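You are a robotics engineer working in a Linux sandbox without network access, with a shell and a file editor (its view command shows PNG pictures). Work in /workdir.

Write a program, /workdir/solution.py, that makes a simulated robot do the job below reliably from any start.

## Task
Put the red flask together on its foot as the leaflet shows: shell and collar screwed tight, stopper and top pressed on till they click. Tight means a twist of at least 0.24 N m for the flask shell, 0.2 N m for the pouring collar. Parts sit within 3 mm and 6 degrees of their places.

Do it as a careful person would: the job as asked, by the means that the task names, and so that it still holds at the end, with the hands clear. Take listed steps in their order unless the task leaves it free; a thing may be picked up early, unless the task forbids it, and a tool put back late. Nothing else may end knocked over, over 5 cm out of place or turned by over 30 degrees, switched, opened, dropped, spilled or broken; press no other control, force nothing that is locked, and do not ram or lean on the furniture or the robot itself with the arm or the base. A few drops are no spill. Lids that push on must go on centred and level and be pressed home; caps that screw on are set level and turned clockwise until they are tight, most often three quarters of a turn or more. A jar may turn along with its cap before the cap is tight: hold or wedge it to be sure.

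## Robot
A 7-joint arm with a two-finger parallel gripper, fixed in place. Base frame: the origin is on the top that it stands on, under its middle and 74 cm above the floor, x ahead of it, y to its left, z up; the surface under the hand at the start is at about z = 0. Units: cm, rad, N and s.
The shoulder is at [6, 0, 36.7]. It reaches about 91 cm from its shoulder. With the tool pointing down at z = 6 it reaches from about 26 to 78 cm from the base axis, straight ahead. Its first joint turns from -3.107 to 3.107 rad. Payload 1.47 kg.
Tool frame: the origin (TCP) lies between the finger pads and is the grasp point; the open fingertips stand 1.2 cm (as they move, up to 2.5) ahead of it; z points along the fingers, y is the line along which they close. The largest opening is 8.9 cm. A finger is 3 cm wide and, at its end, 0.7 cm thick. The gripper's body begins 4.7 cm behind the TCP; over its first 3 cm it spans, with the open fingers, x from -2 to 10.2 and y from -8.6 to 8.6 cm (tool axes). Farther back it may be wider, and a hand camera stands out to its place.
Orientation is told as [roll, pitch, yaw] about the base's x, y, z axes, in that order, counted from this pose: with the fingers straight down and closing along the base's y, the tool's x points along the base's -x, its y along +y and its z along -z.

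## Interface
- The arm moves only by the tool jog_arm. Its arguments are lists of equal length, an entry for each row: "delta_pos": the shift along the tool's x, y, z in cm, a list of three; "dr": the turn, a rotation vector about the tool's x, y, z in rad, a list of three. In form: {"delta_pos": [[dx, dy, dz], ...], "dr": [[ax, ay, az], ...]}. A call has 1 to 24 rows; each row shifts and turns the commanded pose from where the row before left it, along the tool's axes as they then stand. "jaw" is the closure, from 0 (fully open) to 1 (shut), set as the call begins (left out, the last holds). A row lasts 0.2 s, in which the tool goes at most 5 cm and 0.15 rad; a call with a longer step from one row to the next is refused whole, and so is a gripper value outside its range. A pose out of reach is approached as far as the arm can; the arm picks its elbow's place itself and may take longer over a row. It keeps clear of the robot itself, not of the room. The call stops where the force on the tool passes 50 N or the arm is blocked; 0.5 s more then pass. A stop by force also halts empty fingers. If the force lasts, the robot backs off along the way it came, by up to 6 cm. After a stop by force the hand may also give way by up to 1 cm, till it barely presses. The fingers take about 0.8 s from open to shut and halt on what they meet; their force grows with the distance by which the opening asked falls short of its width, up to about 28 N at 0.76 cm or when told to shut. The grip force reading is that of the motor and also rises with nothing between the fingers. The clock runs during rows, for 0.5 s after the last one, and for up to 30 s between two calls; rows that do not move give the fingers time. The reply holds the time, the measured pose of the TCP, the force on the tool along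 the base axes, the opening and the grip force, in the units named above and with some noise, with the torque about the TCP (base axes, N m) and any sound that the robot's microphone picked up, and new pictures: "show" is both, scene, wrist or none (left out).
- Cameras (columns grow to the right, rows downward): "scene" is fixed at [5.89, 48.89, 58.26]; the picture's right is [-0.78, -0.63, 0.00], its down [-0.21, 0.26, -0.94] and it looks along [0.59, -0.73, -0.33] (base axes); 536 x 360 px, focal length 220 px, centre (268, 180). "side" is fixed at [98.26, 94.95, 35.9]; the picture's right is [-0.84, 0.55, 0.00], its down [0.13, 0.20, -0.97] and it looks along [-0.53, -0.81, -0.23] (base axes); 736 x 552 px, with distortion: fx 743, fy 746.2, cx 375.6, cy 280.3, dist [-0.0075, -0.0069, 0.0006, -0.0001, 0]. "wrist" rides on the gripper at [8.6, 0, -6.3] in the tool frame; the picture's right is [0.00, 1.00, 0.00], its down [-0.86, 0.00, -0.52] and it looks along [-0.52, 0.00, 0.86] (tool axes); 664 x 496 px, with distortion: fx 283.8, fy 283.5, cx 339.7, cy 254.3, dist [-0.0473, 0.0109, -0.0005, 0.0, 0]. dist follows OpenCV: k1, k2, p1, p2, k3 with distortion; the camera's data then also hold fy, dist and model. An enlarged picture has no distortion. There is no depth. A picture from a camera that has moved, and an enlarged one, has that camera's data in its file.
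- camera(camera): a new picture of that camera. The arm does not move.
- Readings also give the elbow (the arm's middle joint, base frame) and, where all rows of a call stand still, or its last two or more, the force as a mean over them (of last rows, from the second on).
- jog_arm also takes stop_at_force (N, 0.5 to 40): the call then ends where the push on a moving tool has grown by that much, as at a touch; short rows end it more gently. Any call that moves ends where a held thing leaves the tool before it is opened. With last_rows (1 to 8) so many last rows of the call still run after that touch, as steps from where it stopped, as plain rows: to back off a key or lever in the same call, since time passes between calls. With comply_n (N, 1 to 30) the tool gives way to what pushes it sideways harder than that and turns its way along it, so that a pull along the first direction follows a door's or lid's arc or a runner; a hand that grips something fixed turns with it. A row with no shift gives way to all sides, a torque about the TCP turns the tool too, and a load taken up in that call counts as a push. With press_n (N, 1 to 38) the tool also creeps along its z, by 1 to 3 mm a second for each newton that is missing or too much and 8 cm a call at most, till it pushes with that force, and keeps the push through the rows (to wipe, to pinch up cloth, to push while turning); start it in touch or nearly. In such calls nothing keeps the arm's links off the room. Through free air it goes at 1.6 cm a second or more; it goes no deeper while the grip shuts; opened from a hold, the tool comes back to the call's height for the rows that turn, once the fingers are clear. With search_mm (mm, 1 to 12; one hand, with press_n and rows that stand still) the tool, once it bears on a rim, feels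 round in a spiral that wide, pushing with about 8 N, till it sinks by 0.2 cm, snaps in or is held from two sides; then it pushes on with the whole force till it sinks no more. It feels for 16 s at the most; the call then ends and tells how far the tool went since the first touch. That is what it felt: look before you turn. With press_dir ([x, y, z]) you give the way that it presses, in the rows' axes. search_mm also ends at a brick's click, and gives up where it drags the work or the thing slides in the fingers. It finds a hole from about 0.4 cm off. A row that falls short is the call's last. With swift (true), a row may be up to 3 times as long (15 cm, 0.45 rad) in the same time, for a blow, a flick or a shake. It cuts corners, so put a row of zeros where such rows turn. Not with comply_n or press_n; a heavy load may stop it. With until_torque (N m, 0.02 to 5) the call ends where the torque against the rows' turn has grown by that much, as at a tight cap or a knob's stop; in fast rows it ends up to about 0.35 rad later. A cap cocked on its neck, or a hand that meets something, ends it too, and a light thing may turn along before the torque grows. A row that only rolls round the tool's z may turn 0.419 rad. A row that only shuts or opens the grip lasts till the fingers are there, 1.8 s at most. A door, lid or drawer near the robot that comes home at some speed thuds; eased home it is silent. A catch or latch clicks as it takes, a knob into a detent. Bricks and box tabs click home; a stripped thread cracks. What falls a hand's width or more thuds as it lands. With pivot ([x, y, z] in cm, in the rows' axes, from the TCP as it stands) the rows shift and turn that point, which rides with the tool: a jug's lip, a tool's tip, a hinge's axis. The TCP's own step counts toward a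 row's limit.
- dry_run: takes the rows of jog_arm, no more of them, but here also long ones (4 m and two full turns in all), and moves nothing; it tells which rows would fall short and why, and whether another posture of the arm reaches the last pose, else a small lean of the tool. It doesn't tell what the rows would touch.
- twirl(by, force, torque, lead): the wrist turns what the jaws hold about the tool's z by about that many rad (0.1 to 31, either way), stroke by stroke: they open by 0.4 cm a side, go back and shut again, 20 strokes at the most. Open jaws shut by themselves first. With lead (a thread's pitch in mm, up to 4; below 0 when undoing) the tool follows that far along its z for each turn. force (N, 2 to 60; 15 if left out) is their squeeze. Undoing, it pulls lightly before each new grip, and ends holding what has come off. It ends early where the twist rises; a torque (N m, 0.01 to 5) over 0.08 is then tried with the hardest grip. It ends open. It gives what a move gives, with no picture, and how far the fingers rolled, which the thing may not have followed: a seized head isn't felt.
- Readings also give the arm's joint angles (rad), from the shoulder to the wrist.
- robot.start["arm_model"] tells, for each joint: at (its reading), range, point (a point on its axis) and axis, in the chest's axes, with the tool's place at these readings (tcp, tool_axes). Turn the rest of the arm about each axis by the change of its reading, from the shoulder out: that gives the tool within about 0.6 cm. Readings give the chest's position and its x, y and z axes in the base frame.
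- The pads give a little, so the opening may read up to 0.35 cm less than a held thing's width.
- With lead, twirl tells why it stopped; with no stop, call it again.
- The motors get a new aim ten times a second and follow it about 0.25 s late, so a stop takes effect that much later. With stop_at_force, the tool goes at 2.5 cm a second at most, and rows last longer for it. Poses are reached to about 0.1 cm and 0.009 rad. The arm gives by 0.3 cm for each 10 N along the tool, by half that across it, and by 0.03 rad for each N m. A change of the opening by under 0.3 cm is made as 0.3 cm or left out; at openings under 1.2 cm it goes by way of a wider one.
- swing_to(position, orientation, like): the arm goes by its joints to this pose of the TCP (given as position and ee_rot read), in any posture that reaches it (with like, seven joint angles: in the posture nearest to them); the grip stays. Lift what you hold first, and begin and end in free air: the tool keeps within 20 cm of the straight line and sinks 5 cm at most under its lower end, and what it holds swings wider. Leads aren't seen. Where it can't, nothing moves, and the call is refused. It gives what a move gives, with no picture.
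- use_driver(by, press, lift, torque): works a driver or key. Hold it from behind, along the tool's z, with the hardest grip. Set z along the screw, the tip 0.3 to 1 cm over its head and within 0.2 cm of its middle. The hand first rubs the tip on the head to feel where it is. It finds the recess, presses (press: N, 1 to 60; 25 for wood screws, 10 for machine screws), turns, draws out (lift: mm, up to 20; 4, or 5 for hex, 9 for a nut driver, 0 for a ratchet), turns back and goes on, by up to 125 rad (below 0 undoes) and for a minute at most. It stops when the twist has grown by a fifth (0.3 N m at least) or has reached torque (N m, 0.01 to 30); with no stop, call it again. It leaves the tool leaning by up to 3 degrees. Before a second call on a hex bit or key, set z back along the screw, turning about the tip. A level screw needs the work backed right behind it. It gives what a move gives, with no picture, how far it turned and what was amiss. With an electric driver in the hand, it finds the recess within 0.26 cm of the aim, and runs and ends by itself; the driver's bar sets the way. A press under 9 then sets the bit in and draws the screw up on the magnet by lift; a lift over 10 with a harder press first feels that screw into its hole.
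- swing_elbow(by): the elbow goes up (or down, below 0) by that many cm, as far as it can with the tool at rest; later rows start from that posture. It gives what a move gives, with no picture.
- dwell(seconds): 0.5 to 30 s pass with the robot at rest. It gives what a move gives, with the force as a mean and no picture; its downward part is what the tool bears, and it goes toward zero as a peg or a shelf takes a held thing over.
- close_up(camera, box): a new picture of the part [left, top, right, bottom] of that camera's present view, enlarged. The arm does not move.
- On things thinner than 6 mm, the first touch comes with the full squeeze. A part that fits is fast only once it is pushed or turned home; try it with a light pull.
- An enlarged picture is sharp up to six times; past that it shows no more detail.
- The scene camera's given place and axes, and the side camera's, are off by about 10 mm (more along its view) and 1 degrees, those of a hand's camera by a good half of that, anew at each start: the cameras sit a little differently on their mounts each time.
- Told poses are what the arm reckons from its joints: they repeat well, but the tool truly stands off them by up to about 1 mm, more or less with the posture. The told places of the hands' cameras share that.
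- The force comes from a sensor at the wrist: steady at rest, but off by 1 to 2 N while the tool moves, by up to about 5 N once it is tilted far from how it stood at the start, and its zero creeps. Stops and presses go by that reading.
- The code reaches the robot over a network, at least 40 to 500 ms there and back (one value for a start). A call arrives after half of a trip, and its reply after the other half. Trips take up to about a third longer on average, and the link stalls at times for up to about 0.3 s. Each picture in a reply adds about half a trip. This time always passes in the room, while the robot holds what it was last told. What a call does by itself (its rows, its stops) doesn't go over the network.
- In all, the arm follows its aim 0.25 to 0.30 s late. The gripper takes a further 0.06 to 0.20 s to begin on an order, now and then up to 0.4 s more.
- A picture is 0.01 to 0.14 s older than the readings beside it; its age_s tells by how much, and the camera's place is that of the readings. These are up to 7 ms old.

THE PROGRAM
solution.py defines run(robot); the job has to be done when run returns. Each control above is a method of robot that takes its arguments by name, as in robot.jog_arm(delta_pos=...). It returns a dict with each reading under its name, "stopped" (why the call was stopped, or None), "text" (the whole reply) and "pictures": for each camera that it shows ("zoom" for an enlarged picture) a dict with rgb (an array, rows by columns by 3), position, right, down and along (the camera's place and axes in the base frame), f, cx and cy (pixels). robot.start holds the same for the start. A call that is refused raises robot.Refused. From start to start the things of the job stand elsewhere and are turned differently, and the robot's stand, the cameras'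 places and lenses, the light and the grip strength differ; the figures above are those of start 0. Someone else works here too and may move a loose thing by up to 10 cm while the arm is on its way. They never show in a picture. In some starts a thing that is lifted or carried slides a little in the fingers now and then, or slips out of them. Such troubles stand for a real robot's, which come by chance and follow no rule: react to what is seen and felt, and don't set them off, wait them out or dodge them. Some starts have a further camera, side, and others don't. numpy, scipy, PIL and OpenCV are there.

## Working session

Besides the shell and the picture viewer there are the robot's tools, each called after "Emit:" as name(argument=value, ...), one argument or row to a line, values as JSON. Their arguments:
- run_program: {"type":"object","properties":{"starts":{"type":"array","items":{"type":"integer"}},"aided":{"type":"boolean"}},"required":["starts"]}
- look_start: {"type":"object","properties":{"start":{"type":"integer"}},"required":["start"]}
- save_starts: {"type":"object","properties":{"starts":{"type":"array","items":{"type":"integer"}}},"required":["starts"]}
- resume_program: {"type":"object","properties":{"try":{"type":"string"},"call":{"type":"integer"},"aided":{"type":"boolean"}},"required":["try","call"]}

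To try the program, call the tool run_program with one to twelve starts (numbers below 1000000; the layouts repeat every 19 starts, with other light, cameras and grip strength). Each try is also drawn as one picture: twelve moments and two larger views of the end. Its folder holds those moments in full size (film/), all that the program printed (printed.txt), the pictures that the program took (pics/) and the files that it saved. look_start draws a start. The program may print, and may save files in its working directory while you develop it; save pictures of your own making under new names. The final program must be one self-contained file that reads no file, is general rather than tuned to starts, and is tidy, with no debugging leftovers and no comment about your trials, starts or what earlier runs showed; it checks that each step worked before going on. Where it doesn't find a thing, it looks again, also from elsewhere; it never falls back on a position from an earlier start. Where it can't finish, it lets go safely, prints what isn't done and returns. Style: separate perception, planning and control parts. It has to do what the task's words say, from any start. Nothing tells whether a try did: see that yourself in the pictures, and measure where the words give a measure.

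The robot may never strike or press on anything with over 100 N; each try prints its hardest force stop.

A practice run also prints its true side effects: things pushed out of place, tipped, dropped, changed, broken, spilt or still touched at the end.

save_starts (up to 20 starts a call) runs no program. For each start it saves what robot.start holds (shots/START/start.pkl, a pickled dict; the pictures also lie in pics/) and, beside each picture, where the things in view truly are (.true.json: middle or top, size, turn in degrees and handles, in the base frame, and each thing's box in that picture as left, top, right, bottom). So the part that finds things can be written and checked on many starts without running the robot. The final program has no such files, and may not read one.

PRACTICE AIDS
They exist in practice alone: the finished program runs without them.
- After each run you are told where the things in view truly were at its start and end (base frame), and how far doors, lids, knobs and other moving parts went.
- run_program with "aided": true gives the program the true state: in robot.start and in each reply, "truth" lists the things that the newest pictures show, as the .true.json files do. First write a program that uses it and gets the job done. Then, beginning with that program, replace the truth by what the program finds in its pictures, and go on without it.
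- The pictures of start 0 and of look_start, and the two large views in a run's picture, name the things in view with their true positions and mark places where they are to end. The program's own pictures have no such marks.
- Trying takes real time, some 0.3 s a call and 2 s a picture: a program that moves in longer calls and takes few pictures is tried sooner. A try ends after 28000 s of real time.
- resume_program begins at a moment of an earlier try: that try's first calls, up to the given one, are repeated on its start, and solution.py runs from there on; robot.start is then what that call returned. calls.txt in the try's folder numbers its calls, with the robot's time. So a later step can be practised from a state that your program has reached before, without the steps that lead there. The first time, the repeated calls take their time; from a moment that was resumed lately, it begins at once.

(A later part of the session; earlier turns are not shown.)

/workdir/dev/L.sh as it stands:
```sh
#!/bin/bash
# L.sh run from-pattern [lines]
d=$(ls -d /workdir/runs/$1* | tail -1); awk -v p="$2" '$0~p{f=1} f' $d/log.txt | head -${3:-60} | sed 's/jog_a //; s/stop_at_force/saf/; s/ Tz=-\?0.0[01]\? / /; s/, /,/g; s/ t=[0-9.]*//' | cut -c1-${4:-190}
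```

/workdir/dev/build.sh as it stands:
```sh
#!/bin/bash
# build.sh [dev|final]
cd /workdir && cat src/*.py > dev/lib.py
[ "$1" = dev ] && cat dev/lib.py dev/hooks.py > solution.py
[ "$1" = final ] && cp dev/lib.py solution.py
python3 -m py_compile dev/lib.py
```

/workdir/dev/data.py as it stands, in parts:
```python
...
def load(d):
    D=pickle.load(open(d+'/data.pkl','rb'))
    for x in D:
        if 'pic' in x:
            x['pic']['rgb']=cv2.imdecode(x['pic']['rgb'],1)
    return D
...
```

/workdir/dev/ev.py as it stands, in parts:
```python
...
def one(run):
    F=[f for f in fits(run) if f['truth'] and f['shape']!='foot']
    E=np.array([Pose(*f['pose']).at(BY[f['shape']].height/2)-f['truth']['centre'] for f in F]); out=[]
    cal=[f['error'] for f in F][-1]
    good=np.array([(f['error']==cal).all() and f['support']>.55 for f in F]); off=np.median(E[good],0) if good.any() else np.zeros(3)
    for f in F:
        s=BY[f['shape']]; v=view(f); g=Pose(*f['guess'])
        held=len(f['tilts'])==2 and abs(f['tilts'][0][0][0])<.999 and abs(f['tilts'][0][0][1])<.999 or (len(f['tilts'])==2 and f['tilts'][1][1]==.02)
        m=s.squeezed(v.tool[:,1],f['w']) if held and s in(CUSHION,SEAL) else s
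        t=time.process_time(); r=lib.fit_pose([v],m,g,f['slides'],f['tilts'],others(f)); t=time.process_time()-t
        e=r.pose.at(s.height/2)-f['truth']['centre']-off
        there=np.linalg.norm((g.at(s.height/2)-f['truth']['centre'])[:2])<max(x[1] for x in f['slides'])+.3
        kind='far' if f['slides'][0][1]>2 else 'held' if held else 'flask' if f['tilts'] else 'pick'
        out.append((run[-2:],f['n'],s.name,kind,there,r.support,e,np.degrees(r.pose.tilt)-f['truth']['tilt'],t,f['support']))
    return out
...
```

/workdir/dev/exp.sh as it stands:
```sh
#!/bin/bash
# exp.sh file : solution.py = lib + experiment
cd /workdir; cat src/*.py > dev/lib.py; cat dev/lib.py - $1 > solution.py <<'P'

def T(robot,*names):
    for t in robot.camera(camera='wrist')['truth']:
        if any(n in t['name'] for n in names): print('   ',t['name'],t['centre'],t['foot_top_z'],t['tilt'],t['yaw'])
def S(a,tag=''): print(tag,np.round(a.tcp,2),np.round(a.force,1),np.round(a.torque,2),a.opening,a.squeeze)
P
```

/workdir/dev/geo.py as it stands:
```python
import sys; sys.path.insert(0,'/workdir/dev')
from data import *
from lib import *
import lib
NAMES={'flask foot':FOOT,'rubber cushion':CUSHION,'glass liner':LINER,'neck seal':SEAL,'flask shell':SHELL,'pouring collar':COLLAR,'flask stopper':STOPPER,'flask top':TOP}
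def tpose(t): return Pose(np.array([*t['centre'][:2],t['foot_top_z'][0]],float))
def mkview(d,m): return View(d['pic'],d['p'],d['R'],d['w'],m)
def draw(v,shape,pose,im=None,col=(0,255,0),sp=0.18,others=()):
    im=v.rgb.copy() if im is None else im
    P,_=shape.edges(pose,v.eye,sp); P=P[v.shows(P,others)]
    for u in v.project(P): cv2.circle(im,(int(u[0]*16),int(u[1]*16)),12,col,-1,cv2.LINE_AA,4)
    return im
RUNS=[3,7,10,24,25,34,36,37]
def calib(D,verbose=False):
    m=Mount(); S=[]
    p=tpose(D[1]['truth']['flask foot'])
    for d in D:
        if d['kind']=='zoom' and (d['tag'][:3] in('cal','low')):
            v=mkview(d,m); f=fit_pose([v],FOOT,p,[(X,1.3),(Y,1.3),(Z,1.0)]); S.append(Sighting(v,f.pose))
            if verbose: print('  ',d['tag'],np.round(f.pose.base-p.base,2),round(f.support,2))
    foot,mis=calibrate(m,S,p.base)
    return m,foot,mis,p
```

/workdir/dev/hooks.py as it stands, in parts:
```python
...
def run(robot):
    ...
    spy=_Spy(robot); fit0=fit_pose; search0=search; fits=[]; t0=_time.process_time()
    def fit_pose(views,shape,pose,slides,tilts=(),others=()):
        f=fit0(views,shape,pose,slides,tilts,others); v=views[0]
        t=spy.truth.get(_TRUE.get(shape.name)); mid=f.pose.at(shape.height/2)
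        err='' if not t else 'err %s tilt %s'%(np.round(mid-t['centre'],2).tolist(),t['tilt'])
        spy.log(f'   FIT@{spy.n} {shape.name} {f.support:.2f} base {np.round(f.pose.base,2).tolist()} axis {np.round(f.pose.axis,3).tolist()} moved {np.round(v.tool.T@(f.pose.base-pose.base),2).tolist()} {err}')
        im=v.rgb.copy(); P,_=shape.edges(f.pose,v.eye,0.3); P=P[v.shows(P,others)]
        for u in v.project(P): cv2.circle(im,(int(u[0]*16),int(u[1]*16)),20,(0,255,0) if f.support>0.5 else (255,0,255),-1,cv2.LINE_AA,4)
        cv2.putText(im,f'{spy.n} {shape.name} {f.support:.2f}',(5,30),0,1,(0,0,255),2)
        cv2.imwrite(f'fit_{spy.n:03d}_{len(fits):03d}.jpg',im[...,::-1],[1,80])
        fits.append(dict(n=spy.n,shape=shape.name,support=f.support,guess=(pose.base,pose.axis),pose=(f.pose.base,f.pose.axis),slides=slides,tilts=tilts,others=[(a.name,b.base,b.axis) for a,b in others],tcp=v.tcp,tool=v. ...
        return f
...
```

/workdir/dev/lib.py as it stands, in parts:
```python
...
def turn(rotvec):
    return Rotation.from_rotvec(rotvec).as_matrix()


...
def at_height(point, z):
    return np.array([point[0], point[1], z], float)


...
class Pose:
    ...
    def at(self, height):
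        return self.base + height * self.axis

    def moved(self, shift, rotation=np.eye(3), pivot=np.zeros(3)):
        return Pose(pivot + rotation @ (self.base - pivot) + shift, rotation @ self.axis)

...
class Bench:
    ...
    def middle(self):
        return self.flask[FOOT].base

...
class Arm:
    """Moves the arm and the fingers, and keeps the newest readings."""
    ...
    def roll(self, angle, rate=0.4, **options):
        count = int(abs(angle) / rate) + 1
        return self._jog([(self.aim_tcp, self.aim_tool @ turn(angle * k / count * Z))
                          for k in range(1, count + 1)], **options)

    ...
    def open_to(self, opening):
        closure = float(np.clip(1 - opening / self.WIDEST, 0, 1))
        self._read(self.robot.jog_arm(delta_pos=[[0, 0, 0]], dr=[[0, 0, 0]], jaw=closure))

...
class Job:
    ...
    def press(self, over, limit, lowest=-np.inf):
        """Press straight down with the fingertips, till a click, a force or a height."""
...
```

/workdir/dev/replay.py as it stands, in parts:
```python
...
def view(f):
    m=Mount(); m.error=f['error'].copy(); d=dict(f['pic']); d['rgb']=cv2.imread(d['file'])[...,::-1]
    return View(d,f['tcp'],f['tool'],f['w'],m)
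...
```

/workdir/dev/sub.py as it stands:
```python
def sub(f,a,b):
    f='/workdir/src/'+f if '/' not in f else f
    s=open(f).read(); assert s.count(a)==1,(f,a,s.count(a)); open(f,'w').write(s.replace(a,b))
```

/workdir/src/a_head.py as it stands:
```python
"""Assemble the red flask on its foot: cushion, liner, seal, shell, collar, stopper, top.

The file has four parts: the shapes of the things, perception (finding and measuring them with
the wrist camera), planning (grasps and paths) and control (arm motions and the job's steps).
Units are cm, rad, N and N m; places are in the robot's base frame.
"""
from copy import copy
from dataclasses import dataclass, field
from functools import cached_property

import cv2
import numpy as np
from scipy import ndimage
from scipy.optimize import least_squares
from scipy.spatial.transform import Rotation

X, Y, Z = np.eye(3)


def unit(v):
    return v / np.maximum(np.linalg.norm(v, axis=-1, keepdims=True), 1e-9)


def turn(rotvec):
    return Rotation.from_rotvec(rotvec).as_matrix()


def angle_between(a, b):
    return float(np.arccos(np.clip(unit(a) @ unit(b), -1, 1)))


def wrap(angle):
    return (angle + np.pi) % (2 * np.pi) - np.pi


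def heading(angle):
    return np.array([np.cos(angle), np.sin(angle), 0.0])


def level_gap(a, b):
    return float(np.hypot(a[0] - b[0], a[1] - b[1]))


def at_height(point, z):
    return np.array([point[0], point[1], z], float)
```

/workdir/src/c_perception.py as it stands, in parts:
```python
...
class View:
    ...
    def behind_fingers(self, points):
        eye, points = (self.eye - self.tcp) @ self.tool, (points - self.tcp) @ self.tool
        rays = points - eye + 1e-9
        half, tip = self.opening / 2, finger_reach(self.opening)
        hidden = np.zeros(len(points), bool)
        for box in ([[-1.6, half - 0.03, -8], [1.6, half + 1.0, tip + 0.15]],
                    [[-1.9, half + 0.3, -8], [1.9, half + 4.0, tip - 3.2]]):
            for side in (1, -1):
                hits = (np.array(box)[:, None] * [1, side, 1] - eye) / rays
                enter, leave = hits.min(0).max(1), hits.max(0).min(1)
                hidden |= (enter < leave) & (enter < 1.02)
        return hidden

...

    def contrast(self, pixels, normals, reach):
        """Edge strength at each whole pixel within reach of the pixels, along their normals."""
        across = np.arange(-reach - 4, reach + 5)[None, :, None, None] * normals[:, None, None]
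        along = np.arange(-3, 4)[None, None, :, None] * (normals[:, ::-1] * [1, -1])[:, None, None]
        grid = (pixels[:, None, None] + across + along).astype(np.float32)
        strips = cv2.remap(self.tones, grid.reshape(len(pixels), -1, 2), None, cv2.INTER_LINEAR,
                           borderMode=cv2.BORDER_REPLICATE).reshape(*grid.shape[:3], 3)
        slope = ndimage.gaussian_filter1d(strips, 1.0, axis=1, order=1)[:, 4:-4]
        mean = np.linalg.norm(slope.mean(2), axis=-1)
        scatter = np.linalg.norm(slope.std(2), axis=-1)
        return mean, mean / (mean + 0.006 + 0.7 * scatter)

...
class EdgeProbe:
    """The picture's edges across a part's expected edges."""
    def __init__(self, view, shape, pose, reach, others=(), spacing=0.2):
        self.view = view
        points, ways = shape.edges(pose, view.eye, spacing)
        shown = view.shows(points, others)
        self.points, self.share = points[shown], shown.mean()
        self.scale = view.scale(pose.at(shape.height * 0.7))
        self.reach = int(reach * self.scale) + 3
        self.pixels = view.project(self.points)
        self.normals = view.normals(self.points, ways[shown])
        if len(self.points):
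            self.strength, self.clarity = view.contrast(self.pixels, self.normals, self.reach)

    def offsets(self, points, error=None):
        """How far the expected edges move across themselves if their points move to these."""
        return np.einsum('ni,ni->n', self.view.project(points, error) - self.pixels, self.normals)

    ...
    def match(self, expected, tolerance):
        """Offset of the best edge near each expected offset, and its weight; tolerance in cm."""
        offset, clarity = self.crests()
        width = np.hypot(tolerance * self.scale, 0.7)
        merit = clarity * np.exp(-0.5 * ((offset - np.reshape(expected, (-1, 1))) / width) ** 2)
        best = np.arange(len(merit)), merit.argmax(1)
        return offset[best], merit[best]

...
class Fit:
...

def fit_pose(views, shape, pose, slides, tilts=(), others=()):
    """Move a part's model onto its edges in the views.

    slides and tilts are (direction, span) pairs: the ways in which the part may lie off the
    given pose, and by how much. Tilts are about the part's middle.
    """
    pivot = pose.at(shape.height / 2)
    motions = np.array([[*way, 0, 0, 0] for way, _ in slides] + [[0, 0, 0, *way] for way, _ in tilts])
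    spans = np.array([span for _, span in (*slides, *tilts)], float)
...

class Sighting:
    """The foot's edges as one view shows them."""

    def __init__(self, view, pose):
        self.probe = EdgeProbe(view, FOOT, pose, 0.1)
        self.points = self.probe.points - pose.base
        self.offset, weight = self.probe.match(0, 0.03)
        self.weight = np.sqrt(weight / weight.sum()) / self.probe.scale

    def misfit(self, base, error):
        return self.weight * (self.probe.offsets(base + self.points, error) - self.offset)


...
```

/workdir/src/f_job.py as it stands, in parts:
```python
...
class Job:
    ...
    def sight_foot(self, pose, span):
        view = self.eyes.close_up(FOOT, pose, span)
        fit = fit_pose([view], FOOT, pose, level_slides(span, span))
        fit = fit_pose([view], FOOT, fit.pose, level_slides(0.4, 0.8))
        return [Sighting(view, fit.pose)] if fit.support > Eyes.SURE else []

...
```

```bash
cd /workdir; python3 - <<'E'
import sys; sys.path.insert(0,'dev')
from sub import sub
s=open('src/c_perception.py').read()
a=s.index('def fit_pose('); b=s.index('class Sighting')
s=s[:a]+'''class Fitter:
    """Moves a part's model onto its edges in a view.

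    slides and tilts are (direction, span) pairs: the ways in which the part may lie off the
    guessed pose, and by how much. Tilts are about the part's middle.
    """

    def __init__(self, view, shape, guess, slides, tilts, others):
        self.view, self.shape, self.guess, self.others = view, shape, guess, others
        self.motions = np.array([[*way, 0, 0, 0] for way, _ in slides]
                                + [[0, 0, 0, *way] for way, _ in tilts])
        self.spans = np.array([span for _, span in (*slides, *tilts)], float)
        self.levers = np.array([1] * len(slides) + [max(shape.height / 2, shape.radius)] * len(tilts))

    def posed(self, amounts):
        motion = amounts @ self.motions
        return self.guess.moved(motion[:3], turn(motion[3:]), self.guess.at(self.shape.height / 2))

    def probe(self, amounts, reach, spacing):
        """The edges round a pose, and how each motion shifts the expected ones."""
        pose = self.posed(amounts)
        probe = EdgeProbe(self.view, self.shape, pose, reach, self.others, spacing)
        arms = probe.points - pose.at(self.shape.height / 2)
        return probe, 100 * np.array([probe.offsets(probe.points + 0.01 * (m[:3] + np.cross(m[3:], arms)))
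                                      for m in self.motions]).T

    def starts(self, count):
        """The guess and the best distinct nodes of a grid over the spans, each with its doubt."""
        here, reaches, pitch = np.zeros(len(self.spans)), self.spans * self.levers, 0.05
        probe, slopes = self.probe(here, np.linalg.norm(reaches) + 0.1, 0.35)
        if len(probe.points) < 10:
            return
        yield here, 0.08
        while np.prod(2 * np.floor(reaches / pitch) + 1) > 20000:
            pitch *= 1.15
        grid = np.array(np.meshgrid(*[np.arange(-n, n + 1) for n in np.floor(reaches / pitch)]))
        grid = grid.reshape(len(here), -1) * pitch / self.levers[:, None]
        expected = slopes @ grid
        merit = probe.merit(expected, 0.6 * pitch)
        for _ in range(count):
            best = merit.argmax()
            yield grid[:, best], pitch
            merit[np.abs(expected - expected[:, [best]]).mean(0) < 0.8 * pitch * probe.scale] = 0

    def refine(self, amounts, doubt):
        for tolerances in ((doubt, doubt, 0.6 * doubt), (0.04, 0.03, 0.02, 0.02)):
            probe, slopes = self.probe(amounts, 3 * tolerances[0], 0.18)
            if len(probe.points) < 10:
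                return Fit(self.guess, 0.0)
            step, stiffness = np.zeros(len(amounts)), np.diag(0.01 / self.spans ** 2)
            for tolerance in tolerances:
                offset, weight = probe.match(slopes @ step, tolerance)
                weighted = slopes.T * weight / (probe.scale ** 2 + 400)
                step = np.linalg.solve(stiffness + weighted @ slopes, weighted @ offset - stiffness @ amounts)
            amounts = amounts + step
        support = probe.match(slopes @ step, 0.025)[1].mean() * min(1.0, 3 * probe.share)
        return Fit(self.posed(amounts), float(support))


def fit_pose(view, shape, guess, slides, tilts=(), others=()):
    fitter = Fitter(view, shape, guess, slides, tilts, others)
    return max((fitter.refine(*start) for start in fitter.starts(4)),
               key=lambda fit: fit.support, default=Fit(guess, 0.0))


'''+s[b:]
s=s.replace('fit_pose([view]','fit_pose(view')
open('src/c_perception.py','w').write(s)
s=open('src/f_job.py').read().replace('fit_pose([view]','fit_pose(view'); open('src/f_job.py','w').write(s)
sub('c_perception.py',"""                    [[-1.9, half + 0.3, -8], [1.9, half + 4.0, tip - 3.2]]):""","""                    [[-1.9, half + 0.3, -8], [1.9, half + 4.0, tip - 3.2]],
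                    [[-3.1, 0, -8], [3.1, 3.6, -4.6]]):""")
sub('c_perception.py','def contrast(self, pixels, normals, reach):','def contrast(self, pixels, normals, reach, length):')
sub('c_perception.py',"along = np.arange(-3, 4)[None, None, :, None] *","along = np.linspace(-length / 2, length / 2, 9)[:, None] *")
sub('c_perception.py',"""            self.strength, self.clarity = view.contrast(self.pixels, self.normals, self.reach)""","""            self.strength, self.clarity = view.contrast(self.pixels, self.normals, self.reach,
                                                        max(6, 0.2 * self.scale))""")
sub('dev/ev.py','fit_pose([v]','fit_pose(v')
sub('dev/geo.py','fit_pose([v]','fit_pose(v')
sub('dev/hooks.py','def fit_pose(views,shape','def fit_pose(v,shape')
sub('dev/hooks.py','fit0(views,shape,pose,slides,tilts,others); v=views[0]','fit0(v,shape,pose,slides,tilts,others)')
E
dev/build.sh; export OMP_NUM_THREADS=1; time python3 dev/ev.py '025*'
```

```text
cushion   | far 0.65/0.72 e0.13/0.29 | pick 0.58/0.65 e0.05/0.11 | held 0.60/0.66 e0.05/0.12 | flask 0.66/0.68 e0.06/0.11
liner     | far 0.49/0.61 e0.13/0.30 | pick 0.53/0.57 e0.10/0.19 | held 0.56/0.60 e0.06/0.13 | flask 0.55/0.59 e0.06/0.09
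seal      | far 0.51/0.68 e0.12/0.44 | pick 0.63/0.68 e0.05/0.09 | held 0.60/0.65 e0.08/0.14 | flask 0.30/0.72 e0.05/0.25
shell     | far 0.54/0.63 e0.28/0.53 | pick 0.64/0.70 e0.10/0.12 | held 0.66/0.70 e0.09/0.12 | flask 0.69/0.71 e0.10/0.14
collar    | far 0.62/0.67 e0.11/0.31 | pick 0.63/0.67 e0.05/0.10 | held 0.59/0.64 e0.06/0.09 | flask 0.62/0.66 e0.05/0.07
stopper   | far 0.50/0.64 e0.15/0.51 | pick 0.58/0.62 e0.05/0.10 | held 0.54/0.57 e0.05/0.10 | flask 0.58/0.61 e0.05/0.08
top       | far 0.67/0.73 e0.13/0.27 | pick 0.62/0.71 e0.05/0.10 | held 0.61/0.69 e0.05/0.08 | flask 0.65/0.70 e0.07/0.14
absent [0.25 0.25 0.24 0.22 0.22 0.22 0.21 0.19 0.17 0.17 0.17 0.16] time 0.266 0.63
38 100 seal flask 0.36 [-0.08  0.02  0.1 ] -2.1
43 117 seal flask 0.3 [-0.11  0.21  0.03] -8.0
real	1m11.942s
user	2m5.804s
sys	0m4.563s
```

```bash
cd /workdir; cat > /tmp/e.py <<'E'
class J(Job):
    def __init__(s,robot): s.arm=Arm(robot)
def run(robot):
    j=J(robot); a=j.arm; T(robot,'seal','liner'); over=at_height(a.tcp,17.1)+[0,0.08,0]
    for k in range(2):
        a.open_to(3.8); p0=a.push; out=[]
        def push(*x): p0(*x); out.append((round(float(a.tcp[2]),2),round(float(a.force[2]),1),a.opening))
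        a.push=push; j.press(over,24,18.5); a.push=p0; print(out); T(robot,'seal','liner')
        if a.tcp[2]<20.4: break
        a.roll(1.57)
E
dev/exp.sh /tmp/e.py; grep -h -B1 "jaw=0.[23][0-9].*w=[56]" runs/025_start*/log.txt | grep -o "Tz=0\.[2-9][0-9]*" | tr '\n' ' '; grep -A12 "^[0-9]* twirl" runs/025_start42/log.txt | grep -o "^[0-9]* \|Tz=[-0-9.]*" | tr '\n' ' '; dev/L.sh 025_start47 "pick cushion" 10; python3 -c "
import json,glob
for s in (0,1,6,8):
  for f in glob.glob(f'shots/{s}/**/*.true.json',recursive=True):
    d=json.load(open(f)); d=d if isinstance(d,list) else d.get('things',d)
    L=[t for t in d if 'leaflet' in t['name']]
    if L: print(L[0]); break
"
```

```text
Tz=0.53 Tz=0.52 Tz=0.44 Tz=0.5 Tz=0.43 Tz=0.36 Tz=0.46 Tz=0.39 Tz=0.54 Tz=0.5 Tz=0.44 Tz=0.36 Tz=0.64 Tz=0.5 143  Tz=0.02 144  Tz=0.01 145  Tz=0.01 146  Tz=0.01 147  Tz=0.02 148  Tz=0.04 149  Tz=0.06 150  Tz=0.05 151  Tz=0.03 152  Tz=0.46 153  Tz=0.01 154  Tz=0.01 155  Tz=0.01 181  Tz=0.03 182  Tz=0.03 183  Tz=0.03 184  Tz=0.04 185  Tz=0.07 186  Tz=0.09 187  Tz=0.1 188  Tz=0.11 189  Tz=0.09 190  Tz=0.11 191  Tz=0.28 192  Tz=0.39 193  Tz=0.03 == pick cushion (call 34)
35 jaw=0.26 n=1 p=[48.84,4.72,10.3] e=[-0.002,0.0,-0.787] F=[-0.4,-0.1,-0.3] w=6.52 g=0.0 j7=-2.222
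36 n=12 p=[53.93,18.22,8.64] e=[-0.002,0.0,-0.787] F=[-0.1,0.3,0.1] w=6.56 g=0.1 j7=-1.909
   FIT@37 cushion 0.69 base [53.83,18.09,2.37] axis [0.0,0.0,1.0] moved [-0.04,-0.06,-0.02] err [-0.17,-0.11,-0.03] tilt 0
38 n=1 p=[53.81,18.1,8.65] e=[-0.002,0.0,-0.787] F=[-0.2,-0.1,-0.2] w=6.56 g=0.0 j7=-1.909
39 saf=4 n=6 p=[53.85,18.14,5.64] e=[-0.002,0.0,-0.787] F=[-0.3,0.0,0.0] w=6.56 g=0.1 j7=-1.897
   FIT@40 cushion 0.69 base [53.81,18.07,2.4] axis [0.0,0.0,1.0] moved [0.0,-0.04,-0.03] err [-0.19,-0.13,-0.0] tilt 0
41 n=1 p=[53.8,18.11,5.62] e=[-0.002,0.0,-0.787] F=[-0.3,0.0,0.0] w=6.56 g=0.0 j7=-1.897
42 jaw=0.52 n=1 p=[53.75,18.03,5.66] e=[-0.002,0.0,-0.789] F=[-0.1,-0.2,0.0] Tz=0.02 w=4.16 g=4.0 j7=-1.897
!! pick Mishap('the fingers did not close on it')
{'name': 'flask leaflet', 'centre': [80.0, 12.4, 13.3], 'size': [42.0, 19.3, 26.5], 'yaw': -136.0, 'tilt': 0, 'foot_top_z': [0.0, 26.5], 'box': [40, 247, 396, 514]}
```

Emit:
resume_program(
  try="runs/025_start43",
  call=116,
  aided=true,
)

```text
start 43: the program ran to its end; ended at 160 s after 20 calls; force stops 0; side effects: none; picture: runs/026_start43/film.png
truly, at the start (base frame, cm): rubber cushion middle [54.0, 25.2, 3.3], turned -135.0 degrees; glass liner middle [44.4, -1.3, 9.3], turned -135.0 degrees; neck seal middle [60.7, 31.2, 3.7], turned -135.0 degrees; flask shell middle [36.6, -9.1, 9.8], turned -135.0 degrees; pouring collar middle [35.6, 7.6, 3.7], turned -135.0 degrees; flask stopper middle [29.2, 1.2, 4.2], turned -135.0 degrees; flask top middle [63.9, 21.0, 4.8], turned -135.0 degrees; flask foot middle [49.0, 11.8, 3.5], turned -135.0 degrees; flask board middle [49.0, 11.8, 1.8], turned -135.0 degrees; flask leaflet middle [84.9, 11.0, 13.3], turned -133.0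 degrees
truly, at the end (base frame, cm): rubber cushion middle [49.1, 11.7, 3.8], turned -154.0 degrees; glass liner middle [49.2, 11.7, 10.2], turned -64.0 degrees; neck seal middle [49.1, 11.7, 15.9], turned -135.0 degrees; flask shell middle [36.6, -9.1, 9.8], turned -135.0 degrees; pouring collar middle [35.6, 7.6, 3.7], turned -135.0 degrees; flask stopper middle [29.2, 1.2, 4.2], turned -135.0 degrees; flask top middle [63.9, 21.0, 4.8], turned -135.0 degrees; flask foot middle [49.1, 11.8, 3.5], turned -135.0 degrees; flask board middle [49.0, 11.8, 1.8], turned -135.0 degrees; flask leaflet middle [84.9, 11.0, 13.3], turned -133.0 degrees
    glass liner [49.0, 11.7, 10.2] [3.4, 17.1] 0 -64.0
    neck seal [49.0, 11.7, 16.6] [15.7, 17.6] 17 -135.0
[(19.54, 2.3, 3.74), (19.48, 5.2, 3.74), (19.45, 7.2, 3.74), (19.42, 10.2, 3.82), (19.37, 12.5, 3.85), (19.32, 15.3, 3.89), (19.28, 16.7, 3.89), (19.22, 19.7, 3.96), (19.13, 21.0, 3.96), (18.5, 14.8, 3.85), (18.49, 19.2, 3.92)]
    glass liner [49.2, 11.7, 10.2] [3.4, 17.1] 0 -64.0
    neck seal [49.1, 11.7, 15.9] [15.6, 16.2] 0 -135.0
```

Emit:
resume_program(
  try="runs/025_start38",
  call=99,
  aided=true,
)

```text
start 38: the program ran to its end; ended at 160 s after 24 calls; force stops 0; side effects: none; picture: runs/027_start38/film.png
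truly, at the start (base frame, cm): rubber cushion middle [54.0, 32.3, 3.3], turned -135.0 degrees; glass liner middle [44.4, 5.8, 9.3], turned -135.0 degrees; neck seal middle [60.7, 38.3, 3.7], turned -135.0 degrees; flask shell middle [36.6, -2.0, 9.8], turned -135.0 degrees; pouring collar middle [35.6, 14.6, 3.7], turned -135.0 degrees; flask stopper middle [29.2, 8.3, 4.2], turned -135.0 degrees; flask top middle [63.9, 28.1, 4.8], turned -135.0 degrees; flask foot middle [49.0, 18.9, 3.5], turned -135.0 degrees; flask board middle [49.0, 18.9, 1.8], turned -135.0 degrees
truly, at the end (base frame, cm): rubber cushion middle [49.1, 18.9, 3.8], turned -135.0 degrees; glass liner middle [49.1, 18.9, 10.2], turned -68.0 degrees; neck seal middle [49.1, 19.0, 15.9], turned -137.0 degrees; flask shell middle [36.6, -2.0, 9.8], turned -135.0 degrees; pouring collar middle [35.6, 14.6, 3.7], turned -135.0 degrees; flask stopper middle [29.2, 8.3, 4.2], turned -135.0 degrees; flask top middle [63.9, 28.1, 4.8], turned -135.0 degrees; flask foot middle [49.1, 18.9, 3.5], turned -135.0 degrees; flask board middle [49.0, 18.9, 1.8], turned -135.0 degrees; flask leaflet middle [82.5, 15.0, 13.3], turned -136.0 degrees
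    glass liner [48.9, 18.9, 10.2] [3.4, 17.1] 0 -67.0
    neck seal [48.9, 18.8, 16.8] [15.7, 17.8] 14 -137.0
[(19.75, 3.2, 3.77), (19.7, 5.8, 3.79), (19.43, 4.9, 3.77), (19.41, 7.0, 3.77), (18.75, -0.3, 3.77), (18.62, 1.3, 3.77), (18.6, 3.8, 3.77), (18.6, 7.3, 3.77), (18.57, 10.4, 3.79), (18.56, 13.6, 3.84), (18.55, 16.8, 3.89), (18.53, 20.4, 3.91), (18.53, 21.2, 3.96), (18.51, 24.7, 4.01)]
    glass liner [49.1, 18.9, 10.2] [3.4, 17.1] 0 -68.0
    neck seal [49.1, 19.0, 15.9] [15.6, 16.2] 0 -137.0
```

```bash
cd /workdir && ls && wc -l src/* dev/* && cat src/a_head.py src/b_shapes.py src/b_shapes2.py
```

```text
dev
pics
runs
shots
solution.py
src
start0
     46 src/a_head.py
    105 src/b_shapes.py
     61 src/b_shapes2.py
    369 src/c_perception.py
    157 src/d_planning.py
    137 src/e_control.py
    390 src/f_job.py
      3 dev/L.sh
      0 dev/__pycache__
    153 dev/aided1.py
     33 dev/base.py
      6 dev/build.sh
     61 dev/ctl.py
     13 dev/data.py
     34 dev/ev.py
      9 dev/exp.sh
     22 dev/geo.py
     58 dev/hooks.py
   1265 dev/lib.py
      2 dev/mounts.pkl
     99 dev/probe2.py
     18 dev/replay.py
      3 dev/sub.py
     11 dev/t1.py
     13 dev/t2.py
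     54 dev/t3.py
     24 dev/t4.py
     16 dev/t5.py
     14 dev/t6.py
     13 dev/t7.py
      9 dev/tile.py
   3198 totalwc: dev/__pycache__: Is a directory
```

```bash
cd /workdir && cat src/c_perception.py
```

```text
# ======================================================================================
# Perception
# ======================================================================================

def finger_reach(opening):
    """How far the fingertips stand ahead of the TCP."""
    return float(np.interp(opening, [0, 2, 3.4, 4.6, 5.3, 6, 7.4, 8.9],
                           [2.41, 2.52, 2.46, 2.35, 2.24, 2.12, 1.76, 1.22]))


class Mount:
    """How the wrist camera sits off its told place: a shift and a turn, in the tool's axes."""

    def __init__(self):
        self.error = np.zeros(6)


class View:
    """A wrist picture, without distortion, and the hand that took it."""

    def __init__(self, picture, tcp, tool, opening, mount):
        self.tcp, self.tool, self.opening, self.mount = tcp, tool, opening, mount
        self.told_eye = np.array(picture['position'], float)
        self.told_axes = np.array([picture['right'], picture['down'], picture['along']], float).T
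        self.focal = np.array([picture['f'], picture.get('fy', picture['f'])], float)
        self.centre = np.array([picture['cx'], picture['cy']], float) - 0.5
        self.rgb = np.ascontiguousarray(picture['rgb'], np.uint8)
        if picture.get('dist') is not None:
            lens = np.diag([*self.focal, 1.0])
            lens[:2, 2] = self.centre
            self.rgb = cv2.undistort(self.rgb, lens, np.array(picture['dist'], float))
        self.size = np.array(self.rgb.shape[1::-1])
        self.tones = np.log(self.rgb.astype(np.float32) + 40)

    def camera(self, error=None):
        """The camera's place and axes."""
        error = self.mount.error if error is None else error
        return self.told_eye + self.tool @ error[:3], turn(self.tool @ error[3:]) @ self.told_axes

    @property
    def eye(self):
        return self.camera()[0]

    def project(self, points, error=None):
        eye, axes = self.camera(error)
        local = (points - eye) @ axes
        return self.centre + self.focal * local[..., :2] / np.maximum(local[..., 2:], 0.1)

    def scale(self, point):
        """Pixels to the cm at a point."""
        eye, axes = self.camera()
        return self.focal[0] / max((point - eye) @ axes[:, 2], 1.0)

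    def behind_fingers(self, points):
        eye, points = (self.eye - self.tcp) @ self.tool, (points - self.tcp) @ self.tool
        rays = points - eye + 1e-9
        half, tip = self.opening / 2, finger_reach(self.opening)
        hidden = np.zeros(len(points), bool)
        for box in ([[-1.6, half - 0.03, -8], [1.6, half + 1.0, tip + 0.15]],
                    [[-1.9, half + 0.3, -8], [1.9, half + 4.0, tip - 3.2]],
                    [[-3.1, 0, -8], [3.1, 3.6, -4.6]]):
            for side in (1, -1):
                hits = (np.array(box)[:, None] * [1, side, 1] - eye) / rays
                enter, leave = hits.min(0).max(1), hits.max(0).min(1)
                hidden |= (enter < leave) & (enter < 1.02)
        return hidden

    def shows(self, points, others=()):
        """Which points lie in the picture, covered neither by the fingers nor by the others."""
        pixels = self.project(points)
        shown = ((pixels > 3) & (pixels < self.size - 4)).all(1) & ~self.behind_fingers(points)
        for shape, pose in others:
            shown[shown] = ~shape.hides(pose, points[shown], self.eye)
        return shown

    def normals(self, points, ways):
        along = unit(self.project(points + 0.01 * ways) - self.project(points))
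        return along[:, ::-1] * [1, -1]

    def contrast(self, pixels, normals, reach, length):
        """Edge strength at each whole pixel within reach of the pixels, along their normals."""
        across = np.arange(-reach - 4, reach + 5)[None, :, None, None] * normals[:, None, None]
        along = np.linspace(-length / 2, length / 2, 9)[:, None] * (normals[:, ::-1] * [1, -1])[:, None, None]
        grid = (pixels[:, None, None] + across + along).astype(np.float32)
        strips = cv2.remap(self.tones, grid.reshape(len(pixels), -1, 2), None, cv2.INTER_LINEAR,
                           borderMode=cv2.BORDER_REPLICATE).reshape(*grid.shape[:3], 3)
        slope = ndimage.gaussian_filter1d(strips, 1.0, axis=1, order=1)[:, 4:-4]
        mean = np.linalg.norm(slope.mean(2), axis=-1)
        scatter = np.linalg.norm(slope.std(2), axis=-1)
        return mean, mean / (mean + 0.006 + 0.7 * scatter)

    @cached_property
    def votes(self):
        """For each of 12 edge directions, a map of how well the picture has such an edge."""
        smooth = cv2.GaussianBlur(self.tones, (0, 0), 0.9)
        dx, dy = (cv2.Sobel(smooth, cv2.CV_32F, *order) / 8 for order in ((1, 0), (0, 1)))
        xx, xy, yy = (cv2.GaussianBlur((a * b).sum(2), (0, 0), 0.8)
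                      for a, b in ((dx, dx), (dx, dy), (dy, dy)))
        strength = np.sqrt(np.hypot(xx - yy, 2 * xy))
        direction = np.arctan2(2 * xy, xx - yy)
        crest = np.minimum(1, 1.15 * strength / (cv2.dilate(strength, np.ones((5, 5))) + 1e-6))
        strength = crest * strength ** 2 / (strength ** 2 + 0.015 ** 2)
        maps = [strength * np.exp(4 * (np.cos(direction - k * np.pi / 6) - 1)) for k in range(12)]
        return (np.array(maps) - np.mean(maps, 0)) * self.open_sight

    @cached_property
    def open_sight(self):
        """Mask of the pixels that show the room and not the fingers."""
        eye, axes = self.camera()
        u, v = np.meshgrid(*[np.arange(2, size, 4) for size in self.size])
        rays = np.stack([*((np.stack([u, v], -1) - self.centre) / self.focal).T, np.ones(u.T.shape)]).T
        mask = ~self.behind_fingers(eye + 50 * rays.reshape(-1, 3) @ axes.T).reshape(u.shape)
        mask = cv2.resize(mask.astype(np.float32), tuple(self.size), interpolation=cv2.INTER_NEAREST)
        return cv2.erode(mask, np.ones((5, 5)), borderType=cv2.BORDER_CONSTANT, borderValue=0)


class EdgeProbe:
    """The picture's edges across a part's expected edges."""

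    def __init__(self, view, shape, pose, reach, others=(), spacing=0.2):
        self.view = view
        points, ways = shape.edges(pose, view.eye, spacing)
        shown = view.shows(points, others)
        self.points, self.share = points[shown], shown.mean()
        self.scale = view.scale(pose.at(shape.height * 0.7))
        self.reach = int(reach * self.scale) + 3
        self.pixels = view.project(self.points)
        self.normals = view.normals(self.points, ways[shown])
        if len(self.points):
            self.strength, self.clarity = view.contrast(self.pixels, self.normals, self.reach,
                                                        max(6, 0.2 * self.scale))

    def offsets(self, points, error=None):
        """How far the expected edges move across themselves if their points move to these."""
        return np.einsum('ni,ni->n', self.view.project(points, error) - self.pixels, self.normals)

    def crests(self):
        """Offset and clarity of the edges across each expected one; clarity is 0 elsewhere."""
        before, here, after = self.strength[:, :-2], self.strength[:, 1:-1], self.strength[:, 2:]
        fraction = (after - before) / (2 * np.maximum(2 * here - before - after, 1e-9))
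        clarity = self.clarity[:, 1:-1] * ((here > before) & (here >= after))
        return np.arange(1 - self.reach, self.reach) + np.clip(fraction, -0.5, 0.5), clarity ** 2

    def match(self, expected, tolerance):
        """Offset of the best edge near each expected offset, and its weight; tolerance in cm."""
        offset, clarity = self.crests()
        width = np.hypot(tolerance * self.scale, 0.7)
        merit = clarity * np.exp(-0.5 * ((offset - np.reshape(expected, (-1, 1))) / width) ** 2)
        best = np.arange(len(merit)), merit.argmax(1)
        return offset[best], merit[best]

    def merit(self, expected, tolerance):
        """Summed edge evidence for each column of expected offsets."""
        _, clarity = self.crests()
        width = np.hypot(tolerance * self.scale, 0.7)
        taps = np.arange(-int(3 * width), int(3 * width) + 1)
        spread = np.exp(ndimage.grey_dilation(np.log(clarity + 1e-4), mode='constant', cval=-9,
                                              structure=-0.5 * (taps[None] / width) ** 2))
        index = np.clip(np.round(expected).astype(int) + self.reach - 1, 0, spread.shape[1] - 1)
        return np.take_along_axis(spread, index, 1).sum(0)


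@dataclass
class Fit:
    pose: Pose
    support: float


class Fitter:
    """Moves a part's model onto its edges in a view.

    slides and tilts are (direction, span) pairs: the ways in which the part may lie off the
    guessed pose, and by how much. Tilts are about the part's middle.
    """

    def __init__(self, view, shape, guess, slides, tilts, others):
        self.view, self.shape, self.guess, self.others = view, shape, guess, others
        self.motions = np.array([[*way, 0, 0, 0] for way, _ in slides]
                                + [[0, 0, 0, *way] for way, _ in tilts])
        self.spans = np.array([span for _, span in (*slides, *tilts)], float)
        self.levers = np.array([1] * len(slides) + [max(shape.height / 2, shape.radius)] * len(tilts))

    def posed(self, amounts):
        motion = amounts @ self.motions
        return self.guess.moved(motion[:3], turn(motion[3:]), self.guess.at(self.shape.height / 2))

    def probe(self, amounts, reach, spacing):
        """The edges round a pose, and how each motion shifts the expected ones."""
        pose = self.posed(amounts)
        probe = EdgeProbe(self.view, self.shape, pose, reach, self.others, spacing)
        arms = probe.points - pose.at(self.shape.height / 2)
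        return probe, 100 * np.array([probe.offsets(probe.points + 0.01 * (m[:3] + np.cross(m[3:], arms)))
                                      for m in self.motions]).T

    def starts(self, count):
        """The guess and the best distinct nodes of a grid over the spans, each with its doubt."""
        here, reaches, pitch = np.zeros(len(self.spans)), self.spans * self.levers, 0.05
        probe, slopes = self.probe(here, np.linalg.norm(reaches) + 0.1, 0.35)
        if len(probe.points) < 10:
            return
        yield here, 0.08
        while np.prod(2 * np.floor(reaches / pitch) + 1) > 20000:
            pitch *= 1.15
        grid = np.array(np.meshgrid(*[np.arange(-n, n + 1) for n in np.floor(reaches / pitch)]))
        grid = grid.reshape(len(here), -1) * pitch / self.levers[:, None]
        expected = slopes @ grid
        merit = probe.merit(expected, 0.6 * pitch)
        for _ in range(count):
            best = merit.argmax()
            yield grid[:, best], pitch
            merit[np.abs(expected - expected[:, [best]]).mean(0) < 0.8 * pitch * probe.scale] = 0

    def refine(self, amounts, doubt):
        for tolerances in ((doubt, doubt, 0.6 * doubt), (0.04, 0.03, 0.02, 0.02)):
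            probe, slopes = self.probe(amounts, 3 * tolerances[0], 0.18)
            if len(probe.points) < 10:
                return Fit(self.guess, 0.0)
            step, stiffness = np.zeros(len(amounts)), np.diag(0.01 / self.spans ** 2)
            for tolerance in tolerances:
                offset, weight = probe.match(slopes @ step, tolerance)
                weighted = slopes.T * weight / (probe.scale ** 2 + 400)
                step = np.linalg.solve(stiffness + weighted @ slopes, weighted @ offset - stiffness @ amounts)
            amounts = amounts + step
        support = probe.match(slopes @ step, 0.025)[1].mean() * min(1.0, 3 * probe.share)
        return Fit(self.posed(amounts), float(support))


def fit_pose(view, shape, guess, slides, tilts=(), others=()):
    fitter = Fitter(view, shape, guess, slides, tilts, others)
    return max((fitter.refine(*start) for start in fitter.starts(4)),
               key=lambda fit: fit.support, default=Fit(guess, 0.0))


class Sighting:
    """The foot's edges as one view shows them."""

    def __init__(self, view, pose):
        self.probe = EdgeProbe(view, FOOT, pose, 0.1)
        self.points = self.probe.points - pose.base
        self.offset, weight = self.probe.match(0, 0.03)
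        self.weight = np.sqrt(weight / weight.sum()) / self.probe.scale

    def misfit(self, base, error):
        return self.weight * (self.probe.offsets(base + self.points, error) - self.offset)


def calibrate(mount, sightings, base):
    """Work out how the camera sits from sightings of the foot.

    base is roughly where the foot stands, and exactly how high. Returns the foot's pose and
    the largest misfit of a sighting.
    """
    def misfits(unknowns):
        return [sighting.misfit(base + [*unknowns[6:], 0], unknowns[:6]) for sighting in sightings]

    doubt = np.array([0.6, 0.6, 0.6, 0.01, 0.01, 0.01, 5, 5])
    unknowns = least_squares(lambda u: np.concatenate([*misfits(u), 0.01 * u / doubt]),
                             np.zeros(8), x_scale=doubt).x
    mount.error = unknowns[:6]
    return Pose(base + [*unknowns[6:], 0]), max(np.linalg.norm(m) for m in misfits(unknowns))


def direction_bins(normals):
    return np.round(np.arctan2(normals[..., 1], normals[..., 0]) * 12 / np.pi).astype(int) % 12


def sweep(view, shape, pose, shifts, others=()):
    """Edge score of a part, and the share of it in sight, at each level shift from a pose."""
    eye, axes = view.camera()
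    local = (pose.at(shape.height / 2) - eye) @ axes
    if local[2] < 5 or (np.abs(local[:2]) - 9 > local[2] * view.size / 2 / view.focal).any():
        return np.zeros((2, len(shifts)))
    points, ways = shape.edges(pose, eye, 0.35 + 0.1 * shape.radius)
    count = len(points)
    for other, other_pose in others:
        free = ~other.hides(other_pose, points, eye)
        points, ways = points[free], ways[free]
    bins = direction_bins(view.normals(points, ways))
    x, y, z = np.float32((points - eye) @ axes).T[:, :, None] + np.float32(shifts @ axes).T[:, None]
    z = np.maximum(z, 1)
    u = np.clip(x / z * view.focal[0] + (view.centre[0] + 0.5), 0, view.size[0] - 1).astype(int)
    v = np.clip(y / z * view.focal[1] + (view.centre[1] + 0.5), 0, view.size[1] - 1).astype(int)
    seen = view.open_sight[v, u].sum(0)
    return np.array([view.votes[bins[:, None], v, u].sum(0) / np.maximum(seen, 0.6 * count),
                     seen / count])


def search(views, shape, pose, span, slack, others=(), count=5):
    """The best places for a part within span of a pose, level with it, as a list of fits.

    slack is how far the views may disagree about a place.
    """
    cell, side = 0.2, 30
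    tiles = int(np.ceil(2 * span / (cell * side)))
    ticks = (np.arange(side) - (side - 1) / 2) * cell
    shifts = np.array([(x, y, 0) for x in ticks for y in ticks])
    middles = (np.arange(tiles) - (tiles - 1) / 2) * cell * side
    total, weight = np.zeros((2, tiles * side, tiles * side))
    for view in views:
        score, share = np.block([[sweep(view, shape, pose.moved([x, y, 0]), shifts, others)
                                  .reshape(2, side, side) for y in middles] for x in middles])
        score = ndimage.maximum_filter(score, 2 * int(slack / cell) + 1)
        total += ndimage.uniform_filter(score, 2 * int(slack / cell / 2) + 1) * share
        weight += share
    total /= weight + 0.15 * (len(views) - 1) + 1e-3
    fits = []
    for _ in range(count):
        i, j = np.unravel_index(total.argmax(), total.shape)
        shift = (np.array([i, j]) - (tiles * side - 1) / 2) * cell
        fits.append(Fit(pose.moved([*shift, 0]), float(total[i, j])))
        total[max(i - 12, 0):i + 13, max(j - 12, 0):j + 13] = -1
    return fits


def board_direction(views, middle):
    """The level direction across the board, away from the robot, from its long edges."""
    def score(angle):
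        back, along = heading(angle), heading(angle + np.pi / 2)
        total = 0
        for side in (-1, 1):
            across = side * BOARD_HALF_WIDTH + np.arange(-2, 2, 0.15)
            points = middle + across[:, None, None] * back + np.arange(-30, 31)[:, None] * along
            for view in views:
                normals = view.normals(points.reshape(-1, 3), along).reshape(*points.shape[:2], 2)
                u, v = np.clip(view.project(points) + 0.5, 0, view.size - 1).astype(int).T
                total += view.votes[direction_bins(normals).T, v, u].sum(0).max()
        return total

    back = heading(max(np.radians(np.arange(180)), key=score))
    return back if back @ middle > 0 else -back


class Eyes:
    """Takes wrist pictures and measures parts in them."""
    SURE = 0.5

    def __init__(self, robot, arm):
        self.robot, self.arm, self.mount = robot, arm, Mount()
        first = self._view(robot.start['pictures']['wrist'])
        self.offset = first.tool.T @ (first.told_eye - first.tcp)
        self.axes = first.tool.T @ first.told_axes
        self.focal, self.centre, self.size = first.focal, first.centre, first.size

    def _view(self, picture):
        return View(picture, self.arm.tcp, self.arm.tool, self.arm.opening, self.mount)

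    def wide(self):
        return self._view(self.robot.camera(camera='wrist')['pictures']['wrist'])

    def close_up(self, shape, pose, margin):
        """An enlarged view of a part's place, or a wide one if that lies outside the picture."""
        points = (shape.hull(pose, margin) - self.arm.tcp) @ self.arm.tool
        local = (points - self.offset - self.mount.error[:3]) @ turn(self.mount.error[3:]) @ self.axes
        pixels = self.centre + self.focal * local[:, :2] / np.maximum(local[:, 2:], 1)
        low, high = (np.clip(edge, 0, self.size - 1) for edge in (pixels.min(0), pixels.max(0)))
        if (high - low).min() < 30:
            return self.wide()
        half = np.maximum((high - low) / 2, self.size / 12)
        middle = np.clip((low + high) / 2, half, self.size - 1 - half)
        box = [int(edge) for edge in (*(middle - half), *(middle + half))]
        return self._view(self.robot.close_up(camera='wrist', box=box)['pictures']['zoom'])

    def measure(self, shape, pose, slides, tilts=(), others=()):
        """The part's pose, if a close-up shows it within these slides and tilts of a pose."""
        view = self.close_up(shape, pose, max(span for _, span in slides) + 0.4)
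        fit = fit_pose(view, shape, pose, slides, tilts, others)
        return fit.pose if fit.support > self.SURE else None
```

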